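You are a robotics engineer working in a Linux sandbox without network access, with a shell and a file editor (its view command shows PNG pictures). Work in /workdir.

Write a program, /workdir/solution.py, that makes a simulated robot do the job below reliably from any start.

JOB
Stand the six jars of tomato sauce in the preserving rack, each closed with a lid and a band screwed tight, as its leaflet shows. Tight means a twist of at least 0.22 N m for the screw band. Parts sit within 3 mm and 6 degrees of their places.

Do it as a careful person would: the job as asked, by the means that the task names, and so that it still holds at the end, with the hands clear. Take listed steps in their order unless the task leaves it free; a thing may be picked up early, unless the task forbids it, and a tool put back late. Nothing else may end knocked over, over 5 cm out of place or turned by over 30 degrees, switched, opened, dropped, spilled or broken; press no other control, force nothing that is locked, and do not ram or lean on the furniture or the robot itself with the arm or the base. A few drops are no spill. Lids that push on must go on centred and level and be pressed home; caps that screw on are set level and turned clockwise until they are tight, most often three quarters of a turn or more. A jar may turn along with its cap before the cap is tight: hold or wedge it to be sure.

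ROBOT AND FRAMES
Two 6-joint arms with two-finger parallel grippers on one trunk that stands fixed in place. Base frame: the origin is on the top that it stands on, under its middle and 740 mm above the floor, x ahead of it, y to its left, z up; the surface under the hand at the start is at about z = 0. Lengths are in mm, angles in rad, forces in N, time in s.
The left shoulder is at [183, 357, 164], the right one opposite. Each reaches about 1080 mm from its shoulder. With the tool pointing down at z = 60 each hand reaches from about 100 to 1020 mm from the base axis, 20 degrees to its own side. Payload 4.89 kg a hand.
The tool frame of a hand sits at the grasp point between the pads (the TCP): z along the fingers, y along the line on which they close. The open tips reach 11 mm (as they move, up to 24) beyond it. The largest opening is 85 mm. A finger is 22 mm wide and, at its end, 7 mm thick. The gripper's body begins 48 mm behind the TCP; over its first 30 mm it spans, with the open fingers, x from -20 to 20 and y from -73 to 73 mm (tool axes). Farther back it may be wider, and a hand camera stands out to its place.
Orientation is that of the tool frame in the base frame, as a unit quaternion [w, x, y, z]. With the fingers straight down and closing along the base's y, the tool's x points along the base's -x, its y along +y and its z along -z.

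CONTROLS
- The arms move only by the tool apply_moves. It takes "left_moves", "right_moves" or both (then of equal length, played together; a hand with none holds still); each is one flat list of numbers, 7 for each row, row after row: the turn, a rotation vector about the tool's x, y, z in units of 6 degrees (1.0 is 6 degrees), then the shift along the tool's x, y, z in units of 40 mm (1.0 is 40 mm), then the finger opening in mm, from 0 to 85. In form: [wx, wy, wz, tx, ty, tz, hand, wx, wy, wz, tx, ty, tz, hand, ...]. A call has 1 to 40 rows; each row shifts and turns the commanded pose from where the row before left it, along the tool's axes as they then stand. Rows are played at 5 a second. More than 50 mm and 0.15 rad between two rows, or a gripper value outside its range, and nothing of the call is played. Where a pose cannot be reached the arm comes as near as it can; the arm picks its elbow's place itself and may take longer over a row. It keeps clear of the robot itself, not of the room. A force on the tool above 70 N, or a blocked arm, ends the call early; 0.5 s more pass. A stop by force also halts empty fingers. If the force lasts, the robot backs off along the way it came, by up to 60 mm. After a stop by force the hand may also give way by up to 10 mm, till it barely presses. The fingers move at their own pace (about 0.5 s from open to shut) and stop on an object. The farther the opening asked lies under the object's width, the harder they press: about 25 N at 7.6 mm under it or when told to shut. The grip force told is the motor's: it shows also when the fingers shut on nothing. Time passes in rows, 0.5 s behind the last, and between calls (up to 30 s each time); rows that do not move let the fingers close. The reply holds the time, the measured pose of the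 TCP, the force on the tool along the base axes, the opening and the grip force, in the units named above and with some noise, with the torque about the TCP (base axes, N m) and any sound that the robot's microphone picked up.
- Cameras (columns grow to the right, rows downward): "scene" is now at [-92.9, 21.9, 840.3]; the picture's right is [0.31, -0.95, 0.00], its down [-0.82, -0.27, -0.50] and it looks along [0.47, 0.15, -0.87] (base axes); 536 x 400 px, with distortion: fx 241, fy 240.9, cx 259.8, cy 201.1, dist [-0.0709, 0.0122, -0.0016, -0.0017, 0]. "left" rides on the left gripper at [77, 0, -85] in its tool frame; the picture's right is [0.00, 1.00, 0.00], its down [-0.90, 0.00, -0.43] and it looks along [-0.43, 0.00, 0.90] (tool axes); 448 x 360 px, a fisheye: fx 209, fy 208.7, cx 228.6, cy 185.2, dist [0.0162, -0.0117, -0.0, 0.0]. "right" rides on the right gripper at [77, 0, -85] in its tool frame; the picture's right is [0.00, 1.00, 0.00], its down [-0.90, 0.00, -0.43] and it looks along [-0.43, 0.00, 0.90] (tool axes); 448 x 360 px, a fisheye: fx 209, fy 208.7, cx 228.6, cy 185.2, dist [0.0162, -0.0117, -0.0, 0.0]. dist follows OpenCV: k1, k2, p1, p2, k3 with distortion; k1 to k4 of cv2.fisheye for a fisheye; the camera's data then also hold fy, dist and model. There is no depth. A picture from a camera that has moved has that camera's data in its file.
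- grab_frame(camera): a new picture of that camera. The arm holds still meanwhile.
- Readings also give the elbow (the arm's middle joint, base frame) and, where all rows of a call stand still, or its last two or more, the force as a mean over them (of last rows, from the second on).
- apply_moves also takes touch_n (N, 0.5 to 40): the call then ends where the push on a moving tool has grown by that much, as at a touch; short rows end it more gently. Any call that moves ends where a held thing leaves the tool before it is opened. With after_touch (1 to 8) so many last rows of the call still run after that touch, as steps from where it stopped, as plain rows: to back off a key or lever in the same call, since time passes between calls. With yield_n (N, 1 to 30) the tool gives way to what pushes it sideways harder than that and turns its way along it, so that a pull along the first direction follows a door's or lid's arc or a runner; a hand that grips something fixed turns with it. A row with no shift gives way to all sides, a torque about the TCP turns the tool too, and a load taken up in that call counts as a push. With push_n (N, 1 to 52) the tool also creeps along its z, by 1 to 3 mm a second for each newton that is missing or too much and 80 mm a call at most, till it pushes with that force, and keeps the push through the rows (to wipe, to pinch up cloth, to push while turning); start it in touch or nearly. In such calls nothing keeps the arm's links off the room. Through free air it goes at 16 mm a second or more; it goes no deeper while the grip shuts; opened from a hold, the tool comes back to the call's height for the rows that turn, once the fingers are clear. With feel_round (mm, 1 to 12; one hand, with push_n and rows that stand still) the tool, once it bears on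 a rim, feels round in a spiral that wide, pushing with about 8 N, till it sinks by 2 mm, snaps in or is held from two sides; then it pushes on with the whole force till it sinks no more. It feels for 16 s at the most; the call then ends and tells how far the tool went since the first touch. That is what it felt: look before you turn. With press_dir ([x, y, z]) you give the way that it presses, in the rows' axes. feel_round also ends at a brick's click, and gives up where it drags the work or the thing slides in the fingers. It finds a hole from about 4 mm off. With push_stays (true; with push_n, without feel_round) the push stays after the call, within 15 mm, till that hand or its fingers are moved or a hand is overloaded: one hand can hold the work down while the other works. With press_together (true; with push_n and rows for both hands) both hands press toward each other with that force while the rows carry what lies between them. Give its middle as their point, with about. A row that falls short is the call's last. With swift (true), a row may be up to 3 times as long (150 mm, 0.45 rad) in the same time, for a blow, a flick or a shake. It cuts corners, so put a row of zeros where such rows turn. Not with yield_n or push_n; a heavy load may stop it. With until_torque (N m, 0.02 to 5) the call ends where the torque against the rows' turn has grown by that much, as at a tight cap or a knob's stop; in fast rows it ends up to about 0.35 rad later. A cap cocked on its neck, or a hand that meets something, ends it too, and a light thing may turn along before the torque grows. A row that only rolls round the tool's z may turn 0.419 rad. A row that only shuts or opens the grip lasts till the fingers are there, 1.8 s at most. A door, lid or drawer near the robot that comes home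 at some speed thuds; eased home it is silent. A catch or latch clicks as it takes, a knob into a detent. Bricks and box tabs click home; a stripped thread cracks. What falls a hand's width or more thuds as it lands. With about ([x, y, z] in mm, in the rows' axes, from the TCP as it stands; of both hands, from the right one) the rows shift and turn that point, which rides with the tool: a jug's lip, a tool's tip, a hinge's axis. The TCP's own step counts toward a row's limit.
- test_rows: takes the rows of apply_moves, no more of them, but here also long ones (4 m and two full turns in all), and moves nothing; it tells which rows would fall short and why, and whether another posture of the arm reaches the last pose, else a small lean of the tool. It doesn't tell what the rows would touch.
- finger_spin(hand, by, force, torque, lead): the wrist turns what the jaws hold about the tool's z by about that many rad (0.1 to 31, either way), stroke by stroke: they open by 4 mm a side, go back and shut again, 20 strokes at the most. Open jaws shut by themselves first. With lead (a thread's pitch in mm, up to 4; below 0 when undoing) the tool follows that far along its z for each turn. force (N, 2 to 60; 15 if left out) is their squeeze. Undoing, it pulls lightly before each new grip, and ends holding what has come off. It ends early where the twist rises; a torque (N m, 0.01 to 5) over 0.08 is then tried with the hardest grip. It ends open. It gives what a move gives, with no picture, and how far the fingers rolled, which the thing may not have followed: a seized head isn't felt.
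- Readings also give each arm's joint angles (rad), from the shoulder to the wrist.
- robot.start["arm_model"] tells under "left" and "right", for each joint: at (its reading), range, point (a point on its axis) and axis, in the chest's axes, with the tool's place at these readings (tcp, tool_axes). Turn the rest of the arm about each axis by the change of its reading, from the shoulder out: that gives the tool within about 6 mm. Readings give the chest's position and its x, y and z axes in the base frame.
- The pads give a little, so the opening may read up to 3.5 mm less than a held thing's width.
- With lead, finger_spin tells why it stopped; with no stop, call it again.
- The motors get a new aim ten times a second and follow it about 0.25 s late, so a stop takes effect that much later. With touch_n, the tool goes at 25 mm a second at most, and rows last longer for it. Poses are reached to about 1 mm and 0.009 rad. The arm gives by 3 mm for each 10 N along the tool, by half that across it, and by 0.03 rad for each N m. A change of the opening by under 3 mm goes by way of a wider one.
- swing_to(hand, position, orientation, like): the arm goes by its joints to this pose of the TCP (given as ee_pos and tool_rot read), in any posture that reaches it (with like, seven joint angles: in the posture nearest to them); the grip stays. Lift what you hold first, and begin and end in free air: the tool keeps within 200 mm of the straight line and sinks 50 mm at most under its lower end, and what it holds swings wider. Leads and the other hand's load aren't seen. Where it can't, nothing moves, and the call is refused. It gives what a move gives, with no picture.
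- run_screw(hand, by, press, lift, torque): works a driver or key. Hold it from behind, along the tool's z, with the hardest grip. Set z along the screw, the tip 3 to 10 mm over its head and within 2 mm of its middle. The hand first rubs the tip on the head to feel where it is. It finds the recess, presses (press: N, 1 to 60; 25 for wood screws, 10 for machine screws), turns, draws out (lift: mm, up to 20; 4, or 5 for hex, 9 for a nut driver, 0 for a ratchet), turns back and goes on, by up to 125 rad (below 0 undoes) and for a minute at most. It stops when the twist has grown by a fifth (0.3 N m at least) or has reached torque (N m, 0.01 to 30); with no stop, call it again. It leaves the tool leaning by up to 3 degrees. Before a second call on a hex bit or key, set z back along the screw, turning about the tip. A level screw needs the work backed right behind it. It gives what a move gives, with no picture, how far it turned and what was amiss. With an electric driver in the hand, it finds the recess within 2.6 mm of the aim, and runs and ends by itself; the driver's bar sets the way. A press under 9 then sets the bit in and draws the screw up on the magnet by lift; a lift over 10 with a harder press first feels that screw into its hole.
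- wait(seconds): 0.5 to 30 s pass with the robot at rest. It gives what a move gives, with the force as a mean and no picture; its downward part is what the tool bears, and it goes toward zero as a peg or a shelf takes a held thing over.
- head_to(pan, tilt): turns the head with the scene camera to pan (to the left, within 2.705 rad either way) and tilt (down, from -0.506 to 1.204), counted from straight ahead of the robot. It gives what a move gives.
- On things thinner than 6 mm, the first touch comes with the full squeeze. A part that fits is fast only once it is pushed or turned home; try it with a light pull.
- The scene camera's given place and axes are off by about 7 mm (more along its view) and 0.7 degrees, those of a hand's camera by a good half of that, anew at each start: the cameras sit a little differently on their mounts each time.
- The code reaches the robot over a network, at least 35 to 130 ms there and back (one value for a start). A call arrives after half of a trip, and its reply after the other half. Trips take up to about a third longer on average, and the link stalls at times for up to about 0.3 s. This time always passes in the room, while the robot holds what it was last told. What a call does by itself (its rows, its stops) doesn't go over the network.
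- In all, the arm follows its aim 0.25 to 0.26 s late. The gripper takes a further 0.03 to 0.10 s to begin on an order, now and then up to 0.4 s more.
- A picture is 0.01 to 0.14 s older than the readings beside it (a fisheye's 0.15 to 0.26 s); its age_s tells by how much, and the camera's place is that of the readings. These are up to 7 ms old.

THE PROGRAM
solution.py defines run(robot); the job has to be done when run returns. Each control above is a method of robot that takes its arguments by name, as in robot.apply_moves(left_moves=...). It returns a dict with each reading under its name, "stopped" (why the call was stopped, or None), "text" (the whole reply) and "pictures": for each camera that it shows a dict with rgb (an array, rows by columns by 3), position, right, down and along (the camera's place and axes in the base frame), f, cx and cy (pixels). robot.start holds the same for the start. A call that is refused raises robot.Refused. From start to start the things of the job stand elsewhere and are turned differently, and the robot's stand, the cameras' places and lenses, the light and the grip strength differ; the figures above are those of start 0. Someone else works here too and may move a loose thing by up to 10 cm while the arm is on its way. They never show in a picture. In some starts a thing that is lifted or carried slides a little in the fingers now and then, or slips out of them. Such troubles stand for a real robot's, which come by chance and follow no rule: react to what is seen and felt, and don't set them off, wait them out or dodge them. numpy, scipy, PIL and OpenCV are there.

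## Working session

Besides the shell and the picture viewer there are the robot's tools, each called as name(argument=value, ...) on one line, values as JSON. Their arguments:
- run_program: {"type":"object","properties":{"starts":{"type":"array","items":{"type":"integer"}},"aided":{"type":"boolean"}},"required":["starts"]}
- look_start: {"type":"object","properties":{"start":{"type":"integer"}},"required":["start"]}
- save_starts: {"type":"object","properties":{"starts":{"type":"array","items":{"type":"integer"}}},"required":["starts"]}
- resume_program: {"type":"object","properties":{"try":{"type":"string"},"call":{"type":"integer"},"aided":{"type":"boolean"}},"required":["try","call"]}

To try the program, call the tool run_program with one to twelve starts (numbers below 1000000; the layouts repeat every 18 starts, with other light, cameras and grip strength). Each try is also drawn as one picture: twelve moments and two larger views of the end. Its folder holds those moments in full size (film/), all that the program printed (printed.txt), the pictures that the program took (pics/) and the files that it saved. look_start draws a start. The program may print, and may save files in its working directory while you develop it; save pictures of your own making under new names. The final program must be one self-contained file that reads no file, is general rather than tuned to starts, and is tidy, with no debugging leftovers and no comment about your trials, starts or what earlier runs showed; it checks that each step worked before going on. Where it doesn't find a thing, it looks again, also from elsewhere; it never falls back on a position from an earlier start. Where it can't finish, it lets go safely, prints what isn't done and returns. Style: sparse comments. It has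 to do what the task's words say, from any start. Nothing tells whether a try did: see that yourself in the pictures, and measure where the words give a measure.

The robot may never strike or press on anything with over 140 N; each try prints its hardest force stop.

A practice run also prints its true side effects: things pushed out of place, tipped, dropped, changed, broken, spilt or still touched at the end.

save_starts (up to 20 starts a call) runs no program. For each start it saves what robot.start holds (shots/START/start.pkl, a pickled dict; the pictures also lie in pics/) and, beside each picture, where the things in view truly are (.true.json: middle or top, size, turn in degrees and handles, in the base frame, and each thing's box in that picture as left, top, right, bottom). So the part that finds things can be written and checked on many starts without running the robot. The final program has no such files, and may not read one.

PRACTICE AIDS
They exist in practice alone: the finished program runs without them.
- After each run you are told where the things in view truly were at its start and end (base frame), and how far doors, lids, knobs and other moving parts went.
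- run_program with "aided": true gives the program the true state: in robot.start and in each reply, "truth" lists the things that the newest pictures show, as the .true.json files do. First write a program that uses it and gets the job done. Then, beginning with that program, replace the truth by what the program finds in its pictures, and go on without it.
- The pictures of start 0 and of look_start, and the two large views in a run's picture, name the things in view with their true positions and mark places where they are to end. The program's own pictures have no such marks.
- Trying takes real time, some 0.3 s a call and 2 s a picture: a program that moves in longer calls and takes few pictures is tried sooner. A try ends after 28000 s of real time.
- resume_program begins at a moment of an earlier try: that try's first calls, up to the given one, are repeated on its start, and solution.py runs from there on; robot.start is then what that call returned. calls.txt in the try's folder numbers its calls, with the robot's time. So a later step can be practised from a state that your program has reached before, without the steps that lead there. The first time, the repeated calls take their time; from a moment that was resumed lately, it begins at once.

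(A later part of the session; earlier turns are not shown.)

```bash
cd /workdir && cat src/c_arm.py src/e_plan.py src/x_dev.py
```

```text
# ---------------------------------------------------------------- arms and room
# A pose is (x, y, z, yaw, pitch). At yaw 0 the hand's camera is on the side toward -x;
# a pitch leans the fingers about their closing line.

SHOULDER_Z, UPPER_ARM, FOREARM, SIDESTEP, WRIST_LINK, HAND_LENGTH = 164., 425., 392., 134., 100., 242.
MOST_SPIN = 2.95
MARGIN = 14.
NO_LOAD = np.zeros((0, 4))


def frames(poses):
    poses = np.asarray(poses, float)
    c, s, cp, sp = np.cos(poses[..., 3]), np.sin(poses[..., 3]), np.cos(poses[..., 4]), np.sin(poses[..., 4])
    return np.stack([np.stack([-c * cp, -s * cp, sp], -1), np.stack([-s, c, 0 * c], -1),
                     np.stack([-c * sp, -s * sp, -cp], -1)], -1)


def raised(pose, by):
    return pose + np.array([0, 0, by, 0, 0])


def line(a, b, step=45., turn=0.14):
    count = max(np.linalg.norm(b[:3] - a[:3]) / step, np.linalg.norm(b[3:] - a[3:]) / turn, 1)
    return np.linspace(a, b, int(np.ceil(count - 1e-6)) + 1)


def hand_balls(opening):
    half = opening / 2
    balls = [(0, 0, -200, 42), (0, 0, -160, 42), (0, 0, -120, 45), (0, 0, -88, 38), (-42, 0, -85, 18),
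             (50, 0, -103, 14), (81, 0, -93, 22)]
    for side in (-1, 1):
        balls += [(5, side * (half + 4), 13, 6), (-5, side * (half + 4), 13, 6), (0, side * (half + 6), -3, 11),
                  (0, side * (half + 17), -28, 17), (0, side * (half / 2 + 30), -62, 22), (0, side * 16, -66, 22)]
    return np.array(balls, float)


class Arm:
    def __init__(self, name, base):
        self.name, self.base, self.side = name, np.array([base[0], base[1], 0.]), np.sign(base[1])
        self.pose = self.aim = None
        self.opening = 85.
        self.drop()

    def take(self, part, position, axes):
        """Notes where in the hand the part is; the fingers have centred it between them."""
        kind = part.kind
        self.held, self.held_pitch = part, self.pose[4]
        self.foot = (part.at - position) @ axes * [1, 0, 1]
        shell = np.vstack([circle(kind.radius - 8, z, 8) for z in np.arange(8, kind.height, 27)])
        self.load = np.column_stack([self.foot + shell @ axes, np.full(len(shell), 9)])

    def drop(self):
        self.held, self.held_pitch, self.foot, self.load = None, 0., None, NO_LOAD

    def bearing(self, wrist):
        away = wrist[..., :2] - self.base[:2]
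        out = np.sqrt(np.maximum((away ** 2).sum(-1) - SIDESTEP ** 2, 1.))
        return np.arctan2(away[..., 1], away[..., 0]) + self.side * np.arctan2(SIDESTEP, out), out

    def unwound(self, poses):
        """The same poses with the yaw on the turn that the wrist can reach."""
        poses = np.array(poses, float)
        bearing, _ = self.bearing(poses[..., :3] - HAND_LENGTH * frames(poses)[..., 2])
        poses[..., 3] = bearing + wrap(poses[..., 3] - bearing)
        return poses

    def parked(self, outward):
        bearing = self.side * outward
        ahead, inward = unit(bearing), unit(bearing - self.side * np.pi / 2)
        return np.array([*(self.base[:2] + 300 * ahead + SIDESTEP * inward), 680, bearing, 0])

    def body(self, poses, opening=None, load=None):
        """Balls (x, y, z, radius) round the links and round the hand, and which poses the joints allow."""
        axes = frames(poses)
        fingers = axes[..., 2]
        wrist = poses[:, :3] - HAND_LENGTH * fingers
        bearing, out = self.bearing(wrist)
        ahead = np.column_stack([unit(bearing), 0 * bearing])
        inward = self.side * np.cross(ahead, UP)
        link = np.cross(np.cross(ahead, UP), fingers)
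        link /= np.linalg.norm(link, axis=1, keepdims=True)
        reach = out - WRIST_LINK * (link * ahead).sum(1)
        rise = wrist[:, 2] - WRIST_LINK * link[:, 2] - SHOULDER_Z
        span = np.hypot(reach, rise)
        lean = np.arctan2(reach, rise) - np.arccos(np.clip(
            (UPPER_ARM ** 2 + span ** 2 - FOREARM ** 2) / (2 * UPPER_ARM * span), -1, 1))
        spin = np.arctan2((axes[..., 1] * link).sum(1), -(axes[..., 0] * link).sum(1))
        allowed = ((span > 160) & (span < 805) & (out > 60) & (np.abs(spin) < MOST_SPIN)
                   & (np.abs(bearing) < 2.3) & (np.abs(poses[:, 3] - bearing) < np.pi + .3))

        shoulder = self.base + SHOULDER_Z * UP + 0 * ahead
        elbow = shoulder + UPPER_ARM * (np.sin(lean)[:, None] * ahead + np.cos(lean)[:, None] * UP)
        bend = wrist - WRIST_LINK * link - SIDESTEP * inward
        links = [(shoulder + z * UP, 0, r) for z, r in ((-140, 72), (-70, 62), (15, 66))]
        links += [(shoulder, 85, 62), (shoulder, 160, 66)]
        links += [(shoulder + (elbow - shoulder) * t, 138, 52) for t in np.linspace(.15, .85, 6)]
        links += [(elbow, 160, 66), (elbow, 85, 60), (elbow, 10, 62)]
        links += [(elbow + (bend - elbow) * t, 7, 45) for t in np.linspace(.17, .85, 5)]
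        links += [(bend, 0, 52), (bend, 65, 42), (bend - 10 * link, SIDESTEP, 52), (wrist, 0, 54)]
        links = np.stack([np.column_stack([at + aside * inward, np.full(len(at), r)]) for at, aside, r in links], 1)

        balls = np.vstack([hand_balls(self.opening if opening is None else opening),
                           self.load if load is None else load])
        centres = poses[:, None, :3] + balls[:, :3] @ axes.transpose(0, 2, 1)
        hand = np.concatenate([centres, np.broadcast_to(balls[:, 3:], centres.shape[:2] + (1,))], -1)
        return links, hand, allowed


def gap(a, b):
    between = np.linalg.norm(a[..., :, None, :3] - b[..., None, :, :3], axis=-1)
    return (between - a[..., :, None, 3] - b[..., None, :, 3]).min((-1, -2))


class Room:
    CELL = 10.
    X, Y = np.arange(-150., 900., CELL), np.arange(-900., 1300., CELL)
    POLE = np.array([[0, 0, 54, 50], [-25, 0, 36, 900], [12, 0, 36, 145], [46, 0, 37, 145]], float)

    def __init__(self):
        self.left_wall = self.back_wall = 0.
        self.set_heights(np.zeros((len(self.X), len(self.Y))))

    def set_heights(self, heights):
        self.heights = heights
        free = (np.arange(40) * self.CELL)[None, None] >= heights[..., None]
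        self.distance = (ndimage.distance_transform_edt(free) - .5) * self.CELL

    def clearance(self, balls, posts):
        """Least room round each set of balls; posts are upright cylinders (x, y, radius, top)."""
        centre, radius = balls[..., :3], balls[..., 3]
        cell = (centre - [self.X[0], self.Y[0], 0]) / self.CELL
        room = ndimage.map_coordinates(self.distance, np.moveaxis(cell, -1, 0), order=1, mode='nearest')
        room = np.minimum(room, np.minimum(self.left_wall - centre[..., 1], self.back_wall - centre[..., 0]))
        posts = np.vstack([self.POLE, *posts])
        beside = np.maximum(apart(centre[..., None, :], posts) - posts[:, 2], 0)
        above = np.maximum(centre[..., 2:] - posts[:, 3], 0)
        return (np.minimum(room, np.hypot(beside, above).min(-1)) - radius).min(-1)


def find_route(start, goal, stops, clearance, toll):
    """The cheapest chain of straight, clear moves from start to goal by way of any of the stops."""
    nodes = np.vstack([start, goal, stops])
    room = clearance(nodes)
    keep = np.r_[True, True, room[2:] > MARGIN]
    nodes, need = nodes[keep], np.minimum(room[keep] - 1.5, MARGIN)
    if room[1] < 0:
        return None
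    steps = nodes[:, None] - nodes[None]
    cost = np.hypot(np.linalg.norm(steps[..., :3], axis=-1), 250 * np.linalg.norm(steps[..., 3:], axis=-1)) + 40
    cost *= 1 + toll * np.maximum(nodes[:, None, 2], nodes[None, :, 2]) - toll * nodes[:2, 2].min()
    cost = np.maximum(cost, 1)
    clear = set()
    for _ in range(600):
        before = sparse.csgraph.dijkstra(cost, indices=0, return_predecessors=True)[1]
        if before[1] < 0:
            return None
        chain = [1]
        while chain[0]:
            chain.insert(0, before[chain[0]])
        for a, b in zip(chain, chain[1:]):
            if (a, b) not in clear:
                poses = line(nodes[a], nodes[b], 18, .12)
                way = np.linalg.norm(poses[:, None, :3] - nodes[[a, b], :3], axis=-1)
                if (clearance(poses) < np.minimum((need[[a, b]] + .08 * way).min(1), MARGIN)).any():
                    cost[a, b] = cost[b, a] = 0
                    break
                clear.add((a, b))
        else:
            return nodes[chain]
    return None



# ---------------------------------------------------------------- planning

@dataclass(frozen=True)
class Grip:
    """How a kind of part is held; heights are those of its foot, except z, which is counted from there."""
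    depth: float
    z: float
    wide: float
    loose: float
    entry: float
    seat: float
    steepest_on_bench: float
    steepest_in_rack: float


GRIPS = {JAR: Grip(depth=12, z=50, wide=70, loose=59, entry=20, seat=4, steepest_on_bench=1, steepest_in_rack=.7),
         LID: Grip(depth=19, z=11.5, wide=62, loose=54, entry=74, seat=68, steepest_on_bench=.7, steepest_in_rack=.5),
         BAND: Grip(depth=17, z=17, wide=70, loose=59, entry=83, seat=69, steepest_on_bench=1, steepest_in_rack=0)}
STEPS = (JAR, LID, BAND)
PITCHES = (0, .25, .45, .65, .95, -.25, -.45, -.65, -.9)
PARKS = (0, -.9, .8, 1.5)
FINGER_TIP, FINGER_SIDE = 22., 11.
TRAVEL_Z, ARM_GAP, LEAST_ROOM, YAW_STEP = 135., 28., 3., np.pi / 12


@dataclass(eq=False)
class Part:
    kind: Kind
    at: np.ndarray
    sightings: list = None


@dataclass(eq=False)
class Place:
    at: np.ndarray
    slot: int = None


@dataclass(eq=False)
class Transfer:
    cost: float
    arm: Arm
    park: float
    part: Part
    pick: np.ndarray
    place: Place


def holding(kind, foot, yaw, pitch):
    """The pose in which the fingers hold a part whose foot is here."""
    grip = GRIPS[kind]
    z = max(grip.z, 4 + (FINGER_TIP - grip.depth) * np.cos(pitch) + FINGER_SIDE * abs(np.sin(pitch)))
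    return np.r_[foot + z * UP - grip.depth * frames([0, 0, 0, yaw, pitch])[:, 2], yaw, pitch]


class Planner:
    """Knows what stands where and finds grasps and routes that keep clear of it."""

    def __init__(self, driver):
        self.driver, self.room, self.rack, self.parts = driver, Room(), Rack(), []
        self.random = np.random.default_rng(0)

    def posts(self, without=None):
        posts = [[*part.at[:2], part.kind.radius, part.kind.height] for part in self.parts if part is not without]
        return posts + ([] if self.rack.at is None else self.rack.posts(getattr(without, 'slot', None)))

    def clearance(self, arm, idle=None, without=None, **hand):
        """A function that tells how much room the arm has in each of some poses."""
        other, posts = self.driver.other(arm), self.posts(without)
        others = np.concatenate(other.body((other.pose if idle is None else idle)[None])[:2], 1)

        def room(poses):
            links, balls, allowed = arm.body(poses, **hand)
            links, balls = links[allowed], balls[allowed]
            moving = np.concatenate([links[:, 5:], balls], 1)
            result = np.full(len(poses), -99.)
            result[allowed] = np.min([self.room.clearance(moving, posts), gap(balls, links[:, :19]) - ARM_GAP,
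                                      gap(np.concatenate([links, balls], 1), others) - ARM_GAP], 0)
            return result
        return room

    def route(self, arm, goal):
        room, start = self.clearance(arm), arm.pose
        if room(goal[None])[0] < 0:
            note('no room', arm.name, goal, room(goal[None]))  #dev
            return None
        toll = 0 if arm.held is None else .012
        lifts = [raised(end, by) for end in (start, goal) for by in (25, 50, 90, 150)]
        for spread in (.7, 1.2, 2):
            share = self.random.random((130, 1))
            stops = start + share * (goal - start) + self.random.normal(0, spread, (130, 5)) * [110, 110, 70, .4, 0]
            stops[:, 2] = np.maximum(stops[:, 2], min(start[2], goal[2]))
            corners = find_route(start, goal, np.vstack([lifts, stops]), room, toll)
            if corners is not None and self.driver.reachable(arm, list(corners[1:])):
                return corners[1:]
            note('no route', arm.name, start, goal, room(np.array([start, goal])), corners)  #dev
        return None

    def hover(self, arm, pose):
        """The pose above this one, at travelling height if there is room."""
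        poses = np.array([raised(pose, lift) for lift in np.linspace(55, max(TRAVEL_Z - pose[2], 55), 6)])
        return poses[np.cumprod(self.clearance(arm)(poses[1:]) > 8).sum()]

    def viewpoint(self, arm, hover):
        """A pose a little behind this one, from which the camera looks down past the fingers."""
        back = 60 if arm.held else np.clip(60 - 110 * hover[4], 0, 60)
        poses = [hover + np.r_[back * share * unit(hover[3] + aside), up, 0, 0]
                 for share, aside in ((1, 0), (1, .8), (1, -.8), (.5, 0), (0, 0)) for up in (0, 25, 50, 80, 110)]
        return poses[np.argmax(np.minimum(self.clearance(arm)(np.array(poses)), 10))]

    def holds(self, arm, kind, target, pitches, idle=None):
        """For each pitch, the best pose for holding a part of this kind at the target, and its cost."""
        grip, slot = GRIPS[kind], getattr(target, 'slot', None)
        turns = np.arange(24) * YAW_STEP
        outward = 0 if slot is None else self.rack.turn + slot * np.pi / 3
        foot = target.at if slot is None else target.at + grip.seat * UP
        poses = arm.unwound([holding(kind, foot, outward + turn, pitch) for pitch, turn in product(pitches, turns)])
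        room = self.clearance(arm, idle, target, opening=grip.wide if slot is None else grip.loose, load=NO_LOAD)
        least = room(poses)
        steepest = grip.steepest_on_bench if slot is None else grip.steepest_in_rack
        least[np.abs(poses[:, 4]) > steepest] = 0
        for lift in (20, 55):
            open_ = least > LEAST_ROOM
            least[open_] = np.minimum(least[open_], room(raised(poses[open_], lift)))
        least = least.reshape(len(pitches), -1)
        cost = np.where(least > LEAST_ROOM, 30 / np.clip(least, LEAST_ROOM, 30), np.inf)
        cost += .15 * np.abs(poses[:, 3] - arm.bearing(poses)[0]).reshape(cost.shape) + 2 * np.abs(pitches)[:, None]
        if slot is not None:
            cost += .6 * (1 - np.cos(turns))
        if slot is not None and kind is BAND:
            steps = np.cumprod([np.roll(least, k, 1) > LEAST_ROOM for k in range(1, 9)], 0).sum(0)
            cost = np.where(steps > 2, cost + .5 * (8 - steps), np.inf)
        return poses.reshape(len(pitches), -1, 5)[np.arange(len(pitches)), cost.argmin(1)], cost.min(1)

    def slots(self, kind):
        return [Place(self.rack.ring(slot), slot) for slot, count in enumerate(self.rack.filled)
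                if count == STEPS.index(kind)]

    def spots(self, near):
        """Free places on the bench, the nearest first."""
        cells = level_grid(np.arange(120., 640, 20), np.arange(-500., 800, 20)).reshape(-1, 3)
        balls = np.column_stack([cells + 10 * UP, 0 * cells[:, 0]])[:, None]
        cells = cells[self.room.clearance(balls, self.posts()) > 62]
        spots = []
        for cell in cells[np.argsort(apart(cells, near))]:
            if all(apart(cell, spot.at) > 55 for spot in spots):
                spots.append(Place(cell))
        return spots[:24]

    def idle(self, arm, park):
        """The other arm's pose when it is parked like this, if there is room for that."""
        other = self.driver.other(arm)
        pose = other.parked(park)
        balls = np.concatenate(other.body(pose[None])[:2], 1)[:, 5:]
        return pose if self.room.clearance(balls, [])[0] > MARGIN else None

    def transfer(self, parts, places, pitches, parks):
        """The cheapest way to take one of the parts to one of the places in a single grasp."""
        for park in parks:
            found = []
            for arm in self.driver.arms:
                idle = self.idle(arm, park)
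                if idle is None:
                    continue
                picks = [(part, *self.holds(arm, part.kind, part, pitches, idle)) for part in parts]
                picks = [pick for pick in picks if np.isfinite(pick[2]).any()]
                puts = [(place, self.holds(arm, parts[0].kind, place, pitches, idle)[1]) for place in places if picks]
                for (part, poses, taking), (place, putting) in product(picks, puts):
                    cost = taking + putting + apart(part.at, place.at) / 200 + 1.5 * (arm.pose[2] > 500)
                    if np.isfinite(cost.min()):
                        found.append(Transfer(cost.min(), arm, park, part, poses[cost.argmin()], place))
            if found:
                return min(found, key=lambda transfer: transfer.cost)
        return None

    def next_transfer(self, kind):
        """Takes a part straight to the rack where it can, and else to a spot from which it can."""
        parts, slots = [part for part in self.parts if part.kind is kind], self.slots(kind)
        if not parts:
            raise Trouble(f'no loose {kind.name} is to be seen')
        direct = self.transfer(parts, slots, (0,), PARKS[:1]) or self.transfer(parts, slots, PITCHES, PARKS)
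        if direct:
            return direct
        spots = self.spots((parts[0].at + self.rack.at) / 2)
        for pitches, parks in (((0,), PARKS[:1]), (PITCHES, PARKS)):
            for spot in spots:
                if self.transfer([Part(kind, spot.at)], slots, pitches, parks):
                    relay = self.transfer(parts, [spot], PITCHES, PARKS)
                    if relay:
                        return relay
        raise Trouble(f'no {kind.name} can be brought to the rack')

    def turner(self, slot):
        """The arm that can best turn the band in this ring, and where the other one is to wait."""
        for park, arm in product(PARKS, sorted(self.driver.arms, key=lambda arm: arm.pose[2])):
            idle = self.idle(arm, park)
            if idle is not None and np.isfinite(self.holds(arm, BAND, Place(self.rack.ring(slot), slot), (0,), idle)[1]):
                return arm, park
        raise Trouble('there is no room to turn a band')

    def sweep(self, arm, slot, pose):
        """The widest range of yaws, highest first, through which the upright hand can turn at this place."""
        poses = np.tile(pose, (60, 1))
        poses[:, 3] = arm.bearing(pose)[0] + np.linspace(2.9, -2.9, 60)
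        runs, count = ndimage.label(self.clearance(arm, without=Place(pose, slot))(poses) > 1)
        if not count:
            raise Trouble('there is no room to turn the band')
        yaws = poses[runs == np.bincount(runs)[1:].argmax() + 1, 3]
        return yaws[0], yaws[-1]


# dev harness
import pickle, time, traceback
DEV = dict(meta=[], truth=None, robot=None, clock=0, log=open('log.txt', 'w'), t0=time.time())
np.set_printoptions(precision=2, suppress=True, linewidth=200)
def fmt(a):
    if isinstance(a, (float, np.floating)): return '%.3g' % a if abs(a) < 100 else '%.1f' % a
    if isinstance(a, (tuple, list)): return '(' + ' '.join(map(fmt, a)) + ')'
    if isinstance(a, np.ndarray) and a.ndim == 0: return fmt(float(a))
    if isinstance(a, np.ndarray) and a.ndim == 1: return '[' + ' '.join('%.2f' % v for v in a) + ']'
    return str(a)
def note(*a):
    print('%.0f c%d p%d' % (DEV['clock'], DEV.get('calls', 0), len(DEV['meta']) - 1), *map(fmt, a), file=DEV['log'], flush=True)
    if DEV['meta']: DEV['meta'][-1].setdefault('notes', []).append(a[0])
def truth_error(kind, at, seat=False):
    T = DEV['truth']
    if not T: return None
    if seat and kind is JAR:
        t = [t for t in T if 'rack' in t['name']]
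        if not t: return None
        c = np.array(t[0]['centre'][:2]) + 68.5 * unit(np.radians(t[0]['yaw']) + np.arange(6) * np.pi / 3)
    else:
        name = {JAR: 'sauce', LID: 'lid', BAND: 'band'}[STEPS[STEPS.index(kind) - 1] if seat else kind]
        c = np.array([t['centre'][:2] for t in T if name in t['name']] + [[9999, 9999]], float)
    d = at[:2] - c[apart(c, at).argmin()]
    return d if np.hypot(*d) < 20 else None
def note_held(job, arm, view=None):
    view = view or job.look(arm)
    p, R = job.driver.measured(arm); foot = p + R @ arm.foot
    ways = np.array([[*-unit(arm.pose[3]), 0], R[:, 1]])
    s = fit(view, arm.held.kind, foot, 4, ways)
    DEV['meta'][-1].update(held=(arm.held.kind.name, foot, arm.foot))
    note('held', s and (ways @ (s.at - foot), s.support))
def note_after(job, arm, slot, kind):
    view = job.look(arm); at = job.rack.jar(slot)
    s = fit(view, kind, at + GRIPS[kind].seat * UP, 4)
    DEV['meta'][-1].update(after=(kind.name, slot))
    note('after', kind.name, s and (s.at[:2] - at[:2], s.support), truth_error(kind, at))
class Spy:
    def __init__(self, robot): self.robot = robot; self.start = robot.start; self.Refused = robot.Refused
    def __getattr__(self, name):
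        def call(**k):
            r = getattr(self.robot, name)(**k)
            DEV['clock'] = r.get('clock', DEV['clock']); DEV['calls'] = DEV.get('calls', 0) + 1
            if name == 'apply_moves' and r['stopped'] and 'as much as was asked' not in r['stopped']: note('STOPPED', r['stopped'])
            if name == 'apply_moves' and any('sound' in key or 'hear' in key for key in r): note('SOUND', *[v for key, v in r.items() if 'sound' in key or 'hear' in key])
            if name == 'grab_frame':
                c = k['camera']; p = dict(r['pictures'][c]); p['png'] = cv2.imencode('.png', p.pop('rgb'))[1].tobytes()
                DEV['truth'] = r.get('truth'); job = DEV['job']; rack = job.rack
                DEV['meta'].append(dict(tag='', cam=c, shot=p, truth=r.get('truth'), mount=job.mounts[c].copy(), tint=job.tints.get(c), clock=DEV['clock'],
                    rack=(None if rack.at is None else rack.at.copy(), rack.turn, list(rack.filled), rack.play.copy()),
                    parts=[(q.kind.name, q.at.copy()) for q in job.planner.parts],
                    reading={k: v for k, v in job.driver.reading.items() if k not in ('pictures', 'truth', 'text', 'arm_model')}))
            return r
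        return call
_init, _run = Job.__init__, run
def init(self, robot):
    _init(self, robot); DEV['job'] = self
Job.__init__ = init
MOST_TRIES = 3
def run(robot):
    try: _run(Spy(robot))
    except Exception: print(traceback.format_exc()[-900:])
    finally:
        note('end', 'real', time.time() - DEV['t0'], 'cpu', time.process_time()); pickle.dump(DEV['meta'], open('meta.pkl', 'wb'))
```

run_program(starts=[0,2,5,7], aided=true)

```text
start 0: the program ran to its end; ended at 1278 s after 980 calls; force stops 0; side effects: none; picture: runs/014_start0/film.png
truly, at the start (base frame, mm): preserving rack middle [381.0, 253.0, 52.0], turned -84.0 degrees; sauce jar middle [426.0, 538.0, 35.0], turned -74.0 degrees; jar lid middle [413.0, 0.0, 8.0], turned -2.0 degrees; sauce jar middle [213.0, 394.0, 35.0], turned 19.0 degrees; jar lid middle [194.0, 232.0, 8.0], turned -125.0 degrees; sauce jar middle [570.0, 617.0, 35.0], turned -170.0 degrees; jar lid middle [369.0, 100.0, 8.0], turned -85.0 degrees; sauce jar middle [318.0, 581.0, 35.0], turned 2.0 degrees; jar lid middle [257.0, -100.0, 8.0], turned 98.0 degrees; sauce jar middle [107.0, 550.0, 35.0], turned 172.0 degrees; jar lid middle [522.0, -55.0, 8.0], turned 15.0 degrees; sauce jar middle [619.0, 513.0, 35.0], turned 8.0 degrees; jar lid middle [393.0, -161.0, 8.0], turned -91.0 degrees; screw band middle [357.0, 709.0, 11.0], turned 159.0 degrees; screw band middle [446.0, 696.0, 11.0], turned 32.0 degrees; screw band middle [466.0, 447.0, 11.0], turned 110.0 degrees
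truly, at the end (base frame, mm): preserving rack middle [385.0, 252.0, 52.0], turned -85.0 degrees; sauce jar middle [440.0, 290.0, 39.0], turned 23.0 degrees; jar lid middle [445.0, 224.0, 75.0], turned -44.0 degrees; sauce jar middle [328.0, 215.0, 39.0], turned -72.0 degrees; jar lid middle [323.0, 280.0, 75.0], turned 78.0 degrees; sauce jar middle [391.0, 186.0, 39.0], turned 38.0 degrees; jar lid middle [391.0, 185.0, 75.0], turned -132.0 degrees; sauce jar middle [323.0, 280.0, 39.0], turned 176.0 degrees; jar lid middle [328.0, 215.0, 75.0], turned 54.0 degrees; sauce jar middle [445.0, 224.0, 39.0], turned 25.0 degrees; jar lid middle [378.0, 321.0, 75.0], turned 161.0 degrees; sauce jar middle [378.0, 321.0, 39.0], turned 66.0 degrees; jar lid middle [440.0, 289.0, 75.0], turned 69.0 degrees; screw band middle [445.0, 224.0, 74.0], turned -15.0 degrees; screw band middle [378.0, 321.0, 74.0], turned -125.0 degrees; screw band middle [440.0, 290.0, 74.0], turned 112.0 degrees
a jar is no longer where it was; looking again
All six jars stand in the rack, closed and tight.

start 2: the program ran to its end; ended at 1058 s after 783 calls; force stops 0; side effects: none; picture: runs/014_start2/film.png
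truly, at the start (base frame, mm): preserving rack middle [310.0, -51.0, 52.0], turned 12.0 degrees; sauce jar middle [272.0, 111.0, 35.0], turned -92.0 degrees; jar lid middle [475.0, -142.0, 8.0], turned 25.0 degrees; sauce jar middle [433.0, 140.0, 35.0], turned 2.0 degrees; jar lid middle [64.0, -153.0, 8.0], turned 156.0 degrees; sauce jar middle [522.0, 325.0, 35.0], turned -176.0 degrees; jar lid middle [346.0, -256.0, 8.0], turned 79.0 degrees; sauce jar middle [317.0, 202.0, 35.0], turned 1.0 degrees; jar lid middle [291.0, -423.0, 8.0], turned -107.0 degrees; sauce jar middle [126.0, 152.0, 35.0], turned -26.0 degrees; jar lid middle [231.0, -220.0, 8.0], turned 51.0 degrees; sauce jar middle [495.0, -57.0, 35.0], turned 2.0 degrees; jar lid middle [475.0, -278.0, 8.0], turned -145.0 degrees; screw band middle [223.0, 302.0, 11.0], turned -57.0 degrees; screw band middle [432.0, 383.0, 11.0], turned 9.0 degrees; screw band middle [465.0, 226.0, 11.0], turned 30.0 degrees
truly, at the end (base frame, mm): preserving rack middle [312.0, -48.0, 52.0], turned 12.0 degrees; sauce jar middle [332.0, 16.0, 39.0], turned 100.0 degrees; jar lid middle [379.0, -36.0, 75.0], turned -154.0 degrees; sauce jar middle [244.0, -63.0, 39.0], turned 147.0 degrees; jar lid middle [268.0, 1.0, 76.0], turned 147.0 degrees; sauce jar middle [378.0, -36.0, 39.0], turned -84.0 degrees; jar lid middle [357.0, -100.0, 75.0], turned -35.0 degrees; sauce jar middle [267.0, 1.0, 39.0], turned 32.0 degrees; jar lid middle [244.0, -63.0, 75.0], turned -172.0 degrees; sauce jar middle [290.0, -114.0, 39.0], turned -117.0 degrees; jar lid middle [290.0, -114.0, 75.0], turned -131.0 degrees; sauce jar middle [356.0, -100.0, 39.0], turned -141.0 degrees; jar lid middle [333.0, 16.0, 75.0],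 turned 122.0 degrees; screw band middle [378.0, -36.0, 74.0], turned -94.0 degrees; screw band middle [267.0, 1.0, 74.0], turned -161.0 degrees; screw band middle [332.0, 16.0, 74.0], turned 145.0 degrees
All six jars stand in the rack, closed and tight.

start 5: the program ran to its end; ended at 728 s after 555 calls; force stops 0; side effects: none; picture: runs/014_start5/film.png
truly, at the start (base frame, mm): preserving rack middle [376.0, 443.0, 52.0], turned -86.0 degrees; sauce jar middle [188.0, 532.0, 35.0], turned -80.0 degrees; jar lid middle [78.0, 253.0, 8.0], turned 29.0 degrees; sauce jar middle [298.0, 625.0, 35.0], turned -125.0 degrees; jar lid middle [317.0, 295.0, 8.0], turned -97.0 degrees; sauce jar middle [545.0, 742.0, 35.0], turned 115.0 degrees; jar lid middle [433.0, 215.0, 8.0], turned -7.0 degrees; sauce jar middle [130.0, 710.0, 35.0], turned -162.0 degrees; jar lid middle [261.0, 220.0, 8.0], turned -106.0 degrees; sauce jar middle [259.0, 789.0, 35.0], turned -164.0 degrees; jar lid middle [269.0, 107.0, 8.0], turned 137.0 degrees; sauce jar middle [394.0, 599.0, 35.0], turned -168.0 degrees; jar lid middle [112.0, 85.0, 8.0], turned -2.0 degrees; screw band middle [264.0, 892.0, 11.0], turned 57.0 degrees; screw band middle [390.0, 921.0, 11.0], turned 104.0 degrees; screw band middle [475.0, 829.0, 11.0], turned -161.0 degrees
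truly, at the end (base frame, mm): preserving rack middle [384.0, 444.0, 52.0], turned -87.0 degrees; sauce jar middle [326.0, 406.0, 39.0], turned -168.0 degrees; jar lid middle [378.0, 513.0, 76.0], turned -118.0 degrees; sauce jar middle [442.0, 480.0, 39.0], turned 177.0 degrees; jar lid middle [387.0, 375.0, 76.0], turned 147.0 degrees; sauce jar middle [443.0, 414.0, 39.0], turned -13.0 degrees; jar lid middle [495.0, 404.0, 11.0], turned 77.0 degrees; sauce jar middle [324.0, 475.0, 39.0], turned -80.0 degrees; jar lid middle [442.0, 480.0, 76.0], turned -58.0 degrees; sauce jar middle [387.0, 376.0, 39.0], turned 4.0 degrees; jar lid middle [324.0, 475.0, 76.0], turned -54.0 degrees; sauce jar middle [379.0, 512.0, 39.0], turned -119.0 degrees; jar lid middle [442.0, 414.0, 76.0], turned 54.0 degrees; screw band middle [264.0, 892.0, 11.0], turned 57.0 degrees; screw band middle [390.0, 921.0, 11.0], turned 104.0 degrees; screw band middle [475.0, 829.0, 11.0], turned -161.0 degrees
the left arm was stopped: stopped in row 11 (left hand): the held thing left the tool; the commanded pose is now the measured one; looking again
the lid does not go into its place; looking again
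no loose lid is to be seen; looking again
no loose lid is to be seen; looking again
no loose lid is to be seen; looking again
no loose lid is to be seen; looking again
Giving up: no further step succeeds
Not done: 1 lids not fitted, 6 bands not fitted, 6 bands not tight

start 7: the program ran to its end; ended at 1139 s after 846 calls; force stops 0; side effects: none; picture: runs/014_start7/film.png
truly, at the start (base frame, mm): preserving rack middle [304.0, 143.0, 52.0], turned -81.0 degrees; sauce jar middle [358.0, 313.0, 35.0], turned -107.0 degrees; jar lid middle [314.0, -211.0, 8.0], turned -15.0 degrees; sauce jar middle [106.0, 221.0, 35.0], turned 22.0 degrees; jar lid middle [259.0, -127.0, 8.0], turned -148.0 degrees; sauce jar middle [445.0, 388.0, 35.0], turned -118.0 degrees; jar lid middle [120.0, 39.0, 8.0], turned 92.0 degrees; sauce jar middle [442.0, 598.0, 35.0], turned -5.0 degrees; jar lid middle [302.0, -49.0, 8.0], turned -4.0 degrees; sauce jar middle [240.0, 588.0, 35.0], turned 58.0 degrees; jar lid middle [352.0, -114.0, 8.0], turned 94.0 degrees; sauce jar middle [494.0, 513.0, 35.0], turned 177.0 degrees; jar lid middle [445.0, -29.0, 8.0], turned 163.0 degrees; screw band middle [346.0, 401.0, 11.0], turned 130.0 degrees; screw band middle [350.0, 501.0, 11.0], turned -69.0 degrees; screw band middle [200.0, 400.0, 11.0], turned 103.0 degrees
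truly, at the end (base frame, mm): preserving rack middle [310.0, 133.0, 52.0], turned -87.0 degrees; sauce jar middle [366.0, 170.0, 39.0], turned -178.0 degrees; jar lid middle [248.0, 163.0, 75.0], turned 95.0 degrees; sauce jar middle [254.0, 97.0, 39.0], turned 154.0 degrees; jar lid middle [312.0, 66.0, 75.0], turned 128.0 degrees; sauce jar middle [313.0, 66.0, 39.0], turned 39.0 degrees; jar lid middle [308.0, 200.0, 75.0], turned 92.0 degrees; sauce jar middle [370.0, 101.0, 39.0], turned 133.0 degrees; jar lid middle [253.0, 97.0, 75.0], turned 32.0 degrees; sauce jar middle [307.0, 201.0, 39.0], turned -152.0 degrees; jar lid middle [365.0, 170.0, 75.0], turned 86.0 degrees; sauce jar middle [249.0, 164.0, 39.0], turned -44.0 degrees; jar lid middle [370.0, 101.0, 75.0], turned -19.0 degrees; screw band middle [307.0, 201.0, 74.0], turned -162.0 degrees; screw band middle [249.0, 164.0, 74.0], turned 166.0 degrees; screw band middle [370.0, 101.0, 74.0], turned -118.0 degrees
the right arm was stopped: stopped in row 3 (right hand): the held thing left the tool; the commanded pose is now the measured one; looking again
the right arm was stopped: stopped in row 3 (right hand): the held thing left the tool; the commanded pose is now the measured one; looking again
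All six jars stand in the rack, closed and tight.
```

```bash
cd /workdir && cat lg.sh && ./lg.sh 014_start2 | tail -150 | cut -c1-170
```

```text
#!/bin/bash
grep -E '^[0-9]+ c' runs/$1/log.txt | grep -vE "${2:- (settle|touch|felt|took|after|ring|below) }" | sed -E 's/stopped in row [0-9]+ \((left|right) hand\): //; s/; the commanded.*measured one//; s/ 0\.00\]/]/g; s/Place\(at=array\(//; s/,  *0\. *\]\),//; s/the force on the tool changed.*tool got/T/' | cut -c1-150
559 c443 p50 seat 5 [356.20 -101.16 103.00 0.22] [414.78 -88.17 131.00 0.22] ([1.10 0.92] [-0.70 -0.24])
567 c450 p50 lowered 0.2 [-0.01 0.08 0.20]
571 c451 p50 started [357.30 -100.10 101.40 -2.18] 88.5 [0.80 1.10 6.60] [0.00 -0.03 -0.02]
580 c457 p51 measure 0.0273 0.463 [1.60 0.00]
580 c457 p51 band seen 5 ([1.60] [1.84 -0.23])
584 c460 p51 band top 88.9 5.8 [1.06 0.33]
588 c461 p51 ran 6.53 [359.50 -100.60 109.00] [-2.40 -2.00 6.00] [-0.03 0.07 0.05]
596 c466 p52 measure 0.0472 0.533 [-1.60 0.90]
596 c466 p52 band seen 5 ([-1.60 0.90] [1.24 -1.33])
602 c471 p52 band top 85.6 5.8 [1.06 0.33]
604 c472 p52 twist 18 0 [0.04 0.07 -0.01] [-0.40 0.80 16.30] [358.70 -99.20 108.40] 29.3
606 c473 p52 twist 35 0 [-0.02 0.20 -0.02] [-6.40 -1.30 37.30] [359.30 -98.60 108.60] 25.6
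608 c474 p52 twist 52 0 [-0.20 0.20 -0.01] [-6.40 -4.50 53.60] [359.50 -98.70 107.50] 31.7
610 c475 p52 twist 52 0.2 [-0.20 0.09 0.06] [-2.90 -2.80 51.90] [359.40 -99.00 107.50] 31
611 c476 p52 twist 52 0.2 [-0.27 0.13 0.01] [-0.70 -3.70 51.10] [359.00 -99.50 107.50] 31
613 c477 p52 twist 52 0.2 [-0.19 0.17 0.04] [-1.10 -3.60 50.60] [358.90 -99.90 107.40] 31
614 c478 p52 twist 52 0.2 [-0.12 0.19 0.08] [-3.30 -3.90 53.60] [358.60 -100.30 107.00] 31.4
616 c479 p52 twist 52 0.2 [-0.11 0.21 0.24] [-2.70 -3.40 53.10] [357.70 -100.90 107.00] 31.4
618 c480 p52 twist 52 0.2 [-0.01 0.19 0.18] [-4.10 -1.50 53.50] [357.30 -101.30 107.00] 31.4
619 c481 p52 twist 52 0.2 [-0.07 0.11 0.30] [-3.60 -1.10 52.70] [357.00 -101.50 107.00] 31.4
621 c482 p52 twist 52 0.2 [-0.02 -0.04 0.21] [-1.20 -1.90 50.20] [356.10 -101.60 107.00] 31.3
622 c483 p52 twist 52 0.2 [-0.07 0.12 0.27] [-4.20 -0.30 50.50] [355.90 -101.60 106.90] 31.3
624 c484 p52 STOPPED the held thing left the tool
625 c485 p52 transfer right 0 5.9 [407.53 -429.13 34.00 -0.52] [ 290.23, -114.08 slot=4)
630 c489 p53 pick band [407.53 -429.13] ([0.89 1.18] 0.984 None)
639 c498 p54 held ([0.31 0.47] 0.906)
649 c503 p55 held ([0.14 0.61] 0.828)
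649 c503 p55 measure 0.0284 0.537 [0.50 0.20]
649 c503 p55 seat 4 [290.23 -114.08 103.00 3.10] [230.28 -111.46 131.00 3.10] ([0.58 0.13] [-0.19 -0.95])
657 c509 p55 lowered -0.000316 [-0.17 0.03 -0.00]
660 c510 p55 started [290.70 -113.10 102.30 0.70 0.01] 88.3 [-0.30 -0.10 5.90] [-0.01 0.07 0.02]
668 c516 p56 measure 0.0295 0.425 [1.60 0.20]
668 c516 p56 band seen 4 ([1.60 0.20] [0.96 -0.30])
674 c521 p56 band top 88.6 5.8 [0.44 -0.50]
679 c522 p56 ran 6.05 [292.60 -113.60 108.80] [0.30 0.50 5.00] [-0.04 -0.07]
686 c527 p57 measure 0.0216 0.514 [-0.20 -0.70]
686 c527 p57 band seen 4 ([-0.20 -0.70] [0.76 -1.00])
692 c532 p57 band top 85.5 5.8 [0.14 -0.00]
694 c533 p57 twist 18 0 [-0.10 0.11 0.02] [-4.40 -2.50 16.90] [292.20 -113.70 108.80] 28.3
695 c534 p57 twist 35 0 [-0.17 0.16 0.03] [-5.20 -2.40 35.60] [292.20 -113.70 108.60] 28.8
697 c535 p57 twist 52 0 [-0.29 0.26 0.03] [-7.30 -3.90 54.90] [292.20 -113.50 108.00] 30.4
699 c536 p57 twist 52 0.2 [-0.20 0.20 0.03] [-3.60 -3.50 53.40] [292.10 -114.00 107.90] 30.4
700 c537 p57 twist 52 0.2 [-0.14 0.19 0.09] [-1.70 -2.20 52.90] [291.90 -114.30 107.80] 30.4
702 c538 p57 twist 52 0.2 [-0.15 0.19 0.24] [-1.50 -1.70 52.70] [291.40 -114.80 107.90] 30.4
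704 c539 p57 twist 52 0.2 [-0.02 0.17 0.26] [-2.80 -2.50 51.80] [291.00 -114.90 107.90] 30.4
705 c540 p57 twist 52 0.2 [-0.09 0.24 0.26] [-5.10 -1.30 52.40] [290.90 -115.10 107.80] 30.5
707 c541 p57 twist 52 0.2 [-0.03 0.14 0.28] [-2.40 -2.90 51.40] [290.10 -115.10 107.70] 30.4
708 c542 p57 STOPPED the held thing left the tool
709 c543 p57 transfer right 0 5.93 [430.45 382.10 34.00 1.05] [266.45,   1.45 slot=2)
714 c547 p58 pick band [430.45 382.10] ([1.05 1.09] 0.953 [-0.50 0.19])
724 c557 p59 held ([0.02 0.08] 0.906)
730 c562 p60 held ([0.42 0.26] 0.828)
730 c562 p60 measure 0.0471 0.66 [-2.40 0.00]
730 c562 p60 seat 2 [266.45 1.45 103.00 1.00] [298.69 52.05 131.00 1.00] ([-2.54 -1.10] [-0.10 0.35])
736 c566 p60 lowered 0.00134 [0.46 -0.07]
740 c567 p60 started [264.60 0.90 101.70 -1.39] 88.7 [-0.50 -0.60 5.20] [-0.04 0.06 0.03]
749 c573 p61 measure 0.0349 0.42 [1.40 -0.20]
749 c573 p61 band seen 2 ([1.40 -0.20] [2.09 0.11])
754 c578 p61 band top 89 5.8 [0.41 0.19]
760 c579 p61 ran 6.68 [266.30 1.50 109.20] [-0.70 -0.60 7.80] [0.01 0.09 0.03]
767 c584 p62 measure 0.0235 0.532 [1.70 -0.40]
767 c584 p62 band seen 2 ([1.70 -0.40] [0.79 -0.29])
770 c586 p62 band top 85.8 5.8 [0.31 0.29]
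772 c587 p62 twist 18 0 [-0.14 -0.08 -0.01] [-0.50 -1.80 14.90] [268.80 0.50 108.70] 28
774 c588 p62 twist 35 0 [-0.24 -0.02 0.02] [-1.50 -5.90 33.70] [268.90 0.60 108.20] 30.1
776 c589 p62 twist 52 0 [-0.17 0.00 0.05] [-3.30 -8.50 50.40] [269.70 -0.10 107.70] 31.4
777 c590 p62 twist 52 0.2 [-0.24 -0.02 0.07] [-4.30 -8.30 50.70] [268.80 -0.90 107.40] 31.4
779 c591 p62 twist 52 0.2 [-0.20 -0.01 0.08] [-5.40 -7.80 53.40] [268.20 -1.50 107.00] 32
780 c592 p62 twist 52 0.2 [-0.14 -0.05 0.06] [-4.50 -7.10 53.80] [267.60 -2.80 106.80] 32
782 c593 p62 twist 52 0.2 [0.01 -0.15 0.06] [-4.70 -7.00 52.50] [266.40 -3.90 106.40] 31.9
784 c594 p62 twist 52 0.2 [0.13 0.10 0.18] [-7.30 -5.00 50.30] [264.80 -4.70 106.00] 31.2
785 c595 p62 twist 52 0.2 [0.18 -0.04 0.30] [-8.20 -2.70 52.70] [263.50 -4.40 106.00] 31.7
787 c596 p62 twist 52 0.2 [0.11 -0.10 0.37] [-7.30 -3.10 49.90] [262.60 -4.40 105.70] 31.4
789 c597 p62 STOPPED the held thing left the tool
790 c598 p62 transfer right 0 5.23 [216.99 -379.03 32.31 -2.62 -0.45] [ 260., -220. slot=None)
801 c602 p63 pick band [210.59 -382.72] ([-0.43 -1.13] 0.859 [-0.84 -0.85])
809 c610 p64 held ([-0.15 0.56] 0.625)
825 c618 p64 lowered 0.315 [-0.25 -0.41 0.31]
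829 c620 p64 transfer right 0 4.84 [259.87 -220.37 34.00 0.52] [246.55, -64.48 slot=3)
833 c624 p65 pick band [259.87 -220.37] ([-0.03 -0.29] 1 None)
843 c634 p66 held ([0.49 -0.04] 0.938)
850 c639 p67 held ([0.58 0.44] 0.859)
850 c639 p67 measure 0.0406 0.625 [-3.00 -0.80]
850 c639 p67 seat 3 [246.55 -64.48 103.00 2.05] [218.84 -11.26 131.00 2.05] ([-1.76 -0.34] [-0.21 0.18])
857 c644 p67 lowered -0.204 [0.21 0.30 -0.20]
860 c645 p67 started [245.10 -64.20 101.20 -0.35 -0.00] 88.3 [-1.40 2.30 4.80] [0.12 0.01]
868 c651 p68 measure 0.0379 0.446 [1.20 0.00]
868 c651 p68 band seen 3 ([1.20] [2.00 0.70])
874 c656 p68 band top 88.7 5.8 [0.20 0.10]
879 c657 p68 ran 6.21 [247.10 -64.50 108.60] [-1.90 -0.90 7.00] [0.03 0.15 0.03]
887 c662 p69 measure 0.0463 0.536 [0.00 2.30]
887 c662 p69 band seen 3 ([-0.00 2.30] [1.00])
893 c667 p69 band top 85.3 5.8 [-0.00 0.20]
894 c668 p69 twist 18 0 [0.01 0.12 0.01] [-2.50 -0.80 20.10] [247.20 -61.30 108.50] 28.6
896 c669 p69 twist 35 0 [-0.18 0.01 -0.03] [-3.10 -3.60 35.80] [247.30 -60.90 108.50] 28.6
898 c670 p69 twist 52 0 [-0.23 0.09 -0.01] [-4.10 -4.20 52.50] [247.40 -61.00 108.20] 29.9
900 c671 p69 twist 52 0.2 [-0.33 0.11 0.04] [-3.30 -4.10 52.10] [247.40 -61.10 108.10] 29.9
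901 c672 p69 twist 52 0.2 [-0.21 0.11 0.14] [-0.50 -2.00 51.60] [247.40 -61.30 107.90] 29.9
903 c673 p69 twist 52 0.2 [-0.22 0.14 0.24] [-1.70 -2.80 51.40] [246.50 -61.60 107.90] 29.9
905 c674 p69 twist 52 0.2 [-0.13 0.12 0.28] [-0.60 -2.30 51.80] [246.80 -62.40 107.80] 29.9
906 c675 p69 twist 52 0.2 [-0.17 0.18 0.26] [-3.60 -0.90 52.50] [246.50 -62.70 107.80] 29.9
907 c676 p69 STOPPED the held thing left the tool
909 c677 p69 transfer right 0 4.58 [225.95 298.43 33.47 2.36 -0.25] [260., 120. slot=None)
914 c681 p70 pick band [222.97 301.40] ([-0.42 0.72] 0.781 [-0.45 0.12])
924 c691 p71 held ([0.74 -0.01] 0.75)
935 c698 p71 lowered 0.0897 [0.28 0.18 0.09]
939 c700 p71 transfer right 0 4.94 [260.38 120.18 34.00 1.05] [378.5 , -33.33 slot=0)
943 c704 p72 pick band [260.38 120.18] ([-1.34 0.09] 1 [-0.96 0.27])
953 c714 p73 held ([0.06 0.40] 0.875)
958 c719 p74 held ([0.23 0.26] 0.922)
958 c719 p74 measure 0.0426 0.596 [-1.40 -0.70]
958 c719 p74 seat 0 [378.50 -33.33 103.00 1.53] [381.12 26.62 131.00 1.53] ([-1.34 -0.27] [-0.84 0.40])
964 c723 p74 lowered 0.00289 [0.74 0.07]
967 c724 p74 started [378.30 -33.70 102.40 -0.87 -0.01] 88.4 [1.20 -0.50 6.10] [-0.02 0.04 0.01]
976 c730 p75 measure 0.0597 0.431 [1.80 -0.40]
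976 c730 p75 band seen 0 ([1.80 -0.40] [2.37 -0.33])
982 c735 p75 band top 89.1 5.8 [0.03 0.13]
987 c736 p75 ran 6.84 [380.70 -34.60 109.20] [-1.30 -0.90 5.50] [0.00 0.01 0.01]
994 c741 p76 measure 0.0522 0.457 [-0.60 0.20]
994 c741 p76 band seen 0 ([-0.60 0.20] [0.77 -1.13])
997 c743 p76 band top 85.8 5.8 [0.63 0.23]
999 c744 p76 twist 18 0 [-0.15 0.06 0.03] [-1.90 -3.10 17.10] [380.30 -33.60 109.00] 28.6
1001 c745 p76 twist 35 0 [-0.16 0.02] [-1.70 -3.10 32.50] [381.20 -34.00 108.20] 29.3
1002 c746 p76 twist 52 0 [-0.25 0.11 -0.01] [-5.00 -6.10 51.30] [381.30 -34.30 107.70] 31
1004 c747 p76 twist 52 0.2 [-0.27 0.14 0.07] [-5.50 -4.90 51.10] [381.10 -34.80 107.60] 31
1006 c748 p76 twist 52 0.2 [-0.20 0.04 0.06] [-2.70 -5.20 50.90] [380.70 -35.50 107.50] 31
1007 c749 p76 twist 52 0.2 [-0.22 0.06 0.05] [-1.80 -5.10 51.10] [380.00 -36.10 107.40] 31
1009 c750 p76 twist 52 0.2 [-0.03 0.06 0.05] [-4.50 -2.10 51.30] [379.60 -36.60 107.20] 31
1011 c751 p76 twist 52 0.2 [-0.09 0.06 0.13] [-3.80 -1.80 54.30] [379.00 -36.40 106.80] 31.7
1012 c752 p76 twist 52 0.2 [-0.12 0.05 0.25] [-4.60 -2.40 54.40] [378.40 -36.50 106.80] 31.7
1014 c753 p76 twist 52 0.2 [-0.09 -0.04 0.24] [-3.90 -1.50 54.10] [377.60 -36.60 107.00] 31.4
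1016 c754 p76 twist 52 0.2 [-0.11 -0.09 0.25] [-4.00 -0.30 52.30] [377.20 -37.00 107.00] 31.4
1017 c755 p76 twist 52 0.2 [-0.12 -0.04 0.21] [-3.10 0.50 52.70] [377.10 -37.10 107.10] 31.4
1019 c756 p76 twist 52 0.2 [-0.16 0.02 0.25] [-2.10 2.00 52.00] [376.70 -36.50 107.10] 31.4
1021 c757 p76 twist 52 0.2 [-0.17 0.03 0.24] [-2.30 2.10 52.30] [376.70 -36.50 107.10] 31.4
1022 c758 p76 STOPPED the held thing left the tool
1027 c763 p77 measure 0.0329 0.492 [-0.20 -1.80]
1027 c763 p77 band seen 0 ([-0.20 -1.80] [0.57 -0.93])
1033 c768 p77 band top 85.1 5.8 [0.03 -0.47]
1035 c769 p77 twist 18 0 [-0.15 0.10 0.02] [-1.90 -2.20 17.00] [379.80 -35.70 108.30] 28.5
1036 c770 p77 twist 35 0 [-0.16 0.13 0.01] [-4.30 -2.70 35.10] [380.20 -36.00 108.20] 28.9
1038 c771 p77 twist 52 0 [-0.34 0.23 -0.01] [-4.90 -4.10 50.60] [380.30 -35.50 107.80] 30.4
1040 c772 p77 twist 52 0.2 [-0.08 0.25 0.26] [-1.90 -1.80 51.00] [380.80 -35.10 107.70] 30.4
1041 c773 p77 twist 52 0.2 [0.02 0.24 0.26] [-0.30 -3.40 53.60] [380.60 -35.80 107.50] 30.4
1043 c774 p77 twist 52 0.2 [-0.05 0.21 0.16] [-1.30 -2.40 53.20] [380.40 -36.00 107.60] 30.4
1045 c775 p77 twist 52 0.2 [0.06 0.25 0.32] [-4.10 -2.00 53.60] [380.10 -36.20 107.50] 30.4
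1047 c776 p77 twist 52 0.2 [0.01 0.15 0.25] [-1.40 -2.80 52.90] [379.40 -36.70 107.70] 30.4
1048 c777 p77 twist 52 0.2 [0.12 0.21 0.30] [-5.40 0.00 54.10] [378.90 -37.00 107.70] 30.4
1049 c778 p77 STOPPED the held thing left the tool
1058 c783 p77 end real 1476.2 cpu 16.1
```

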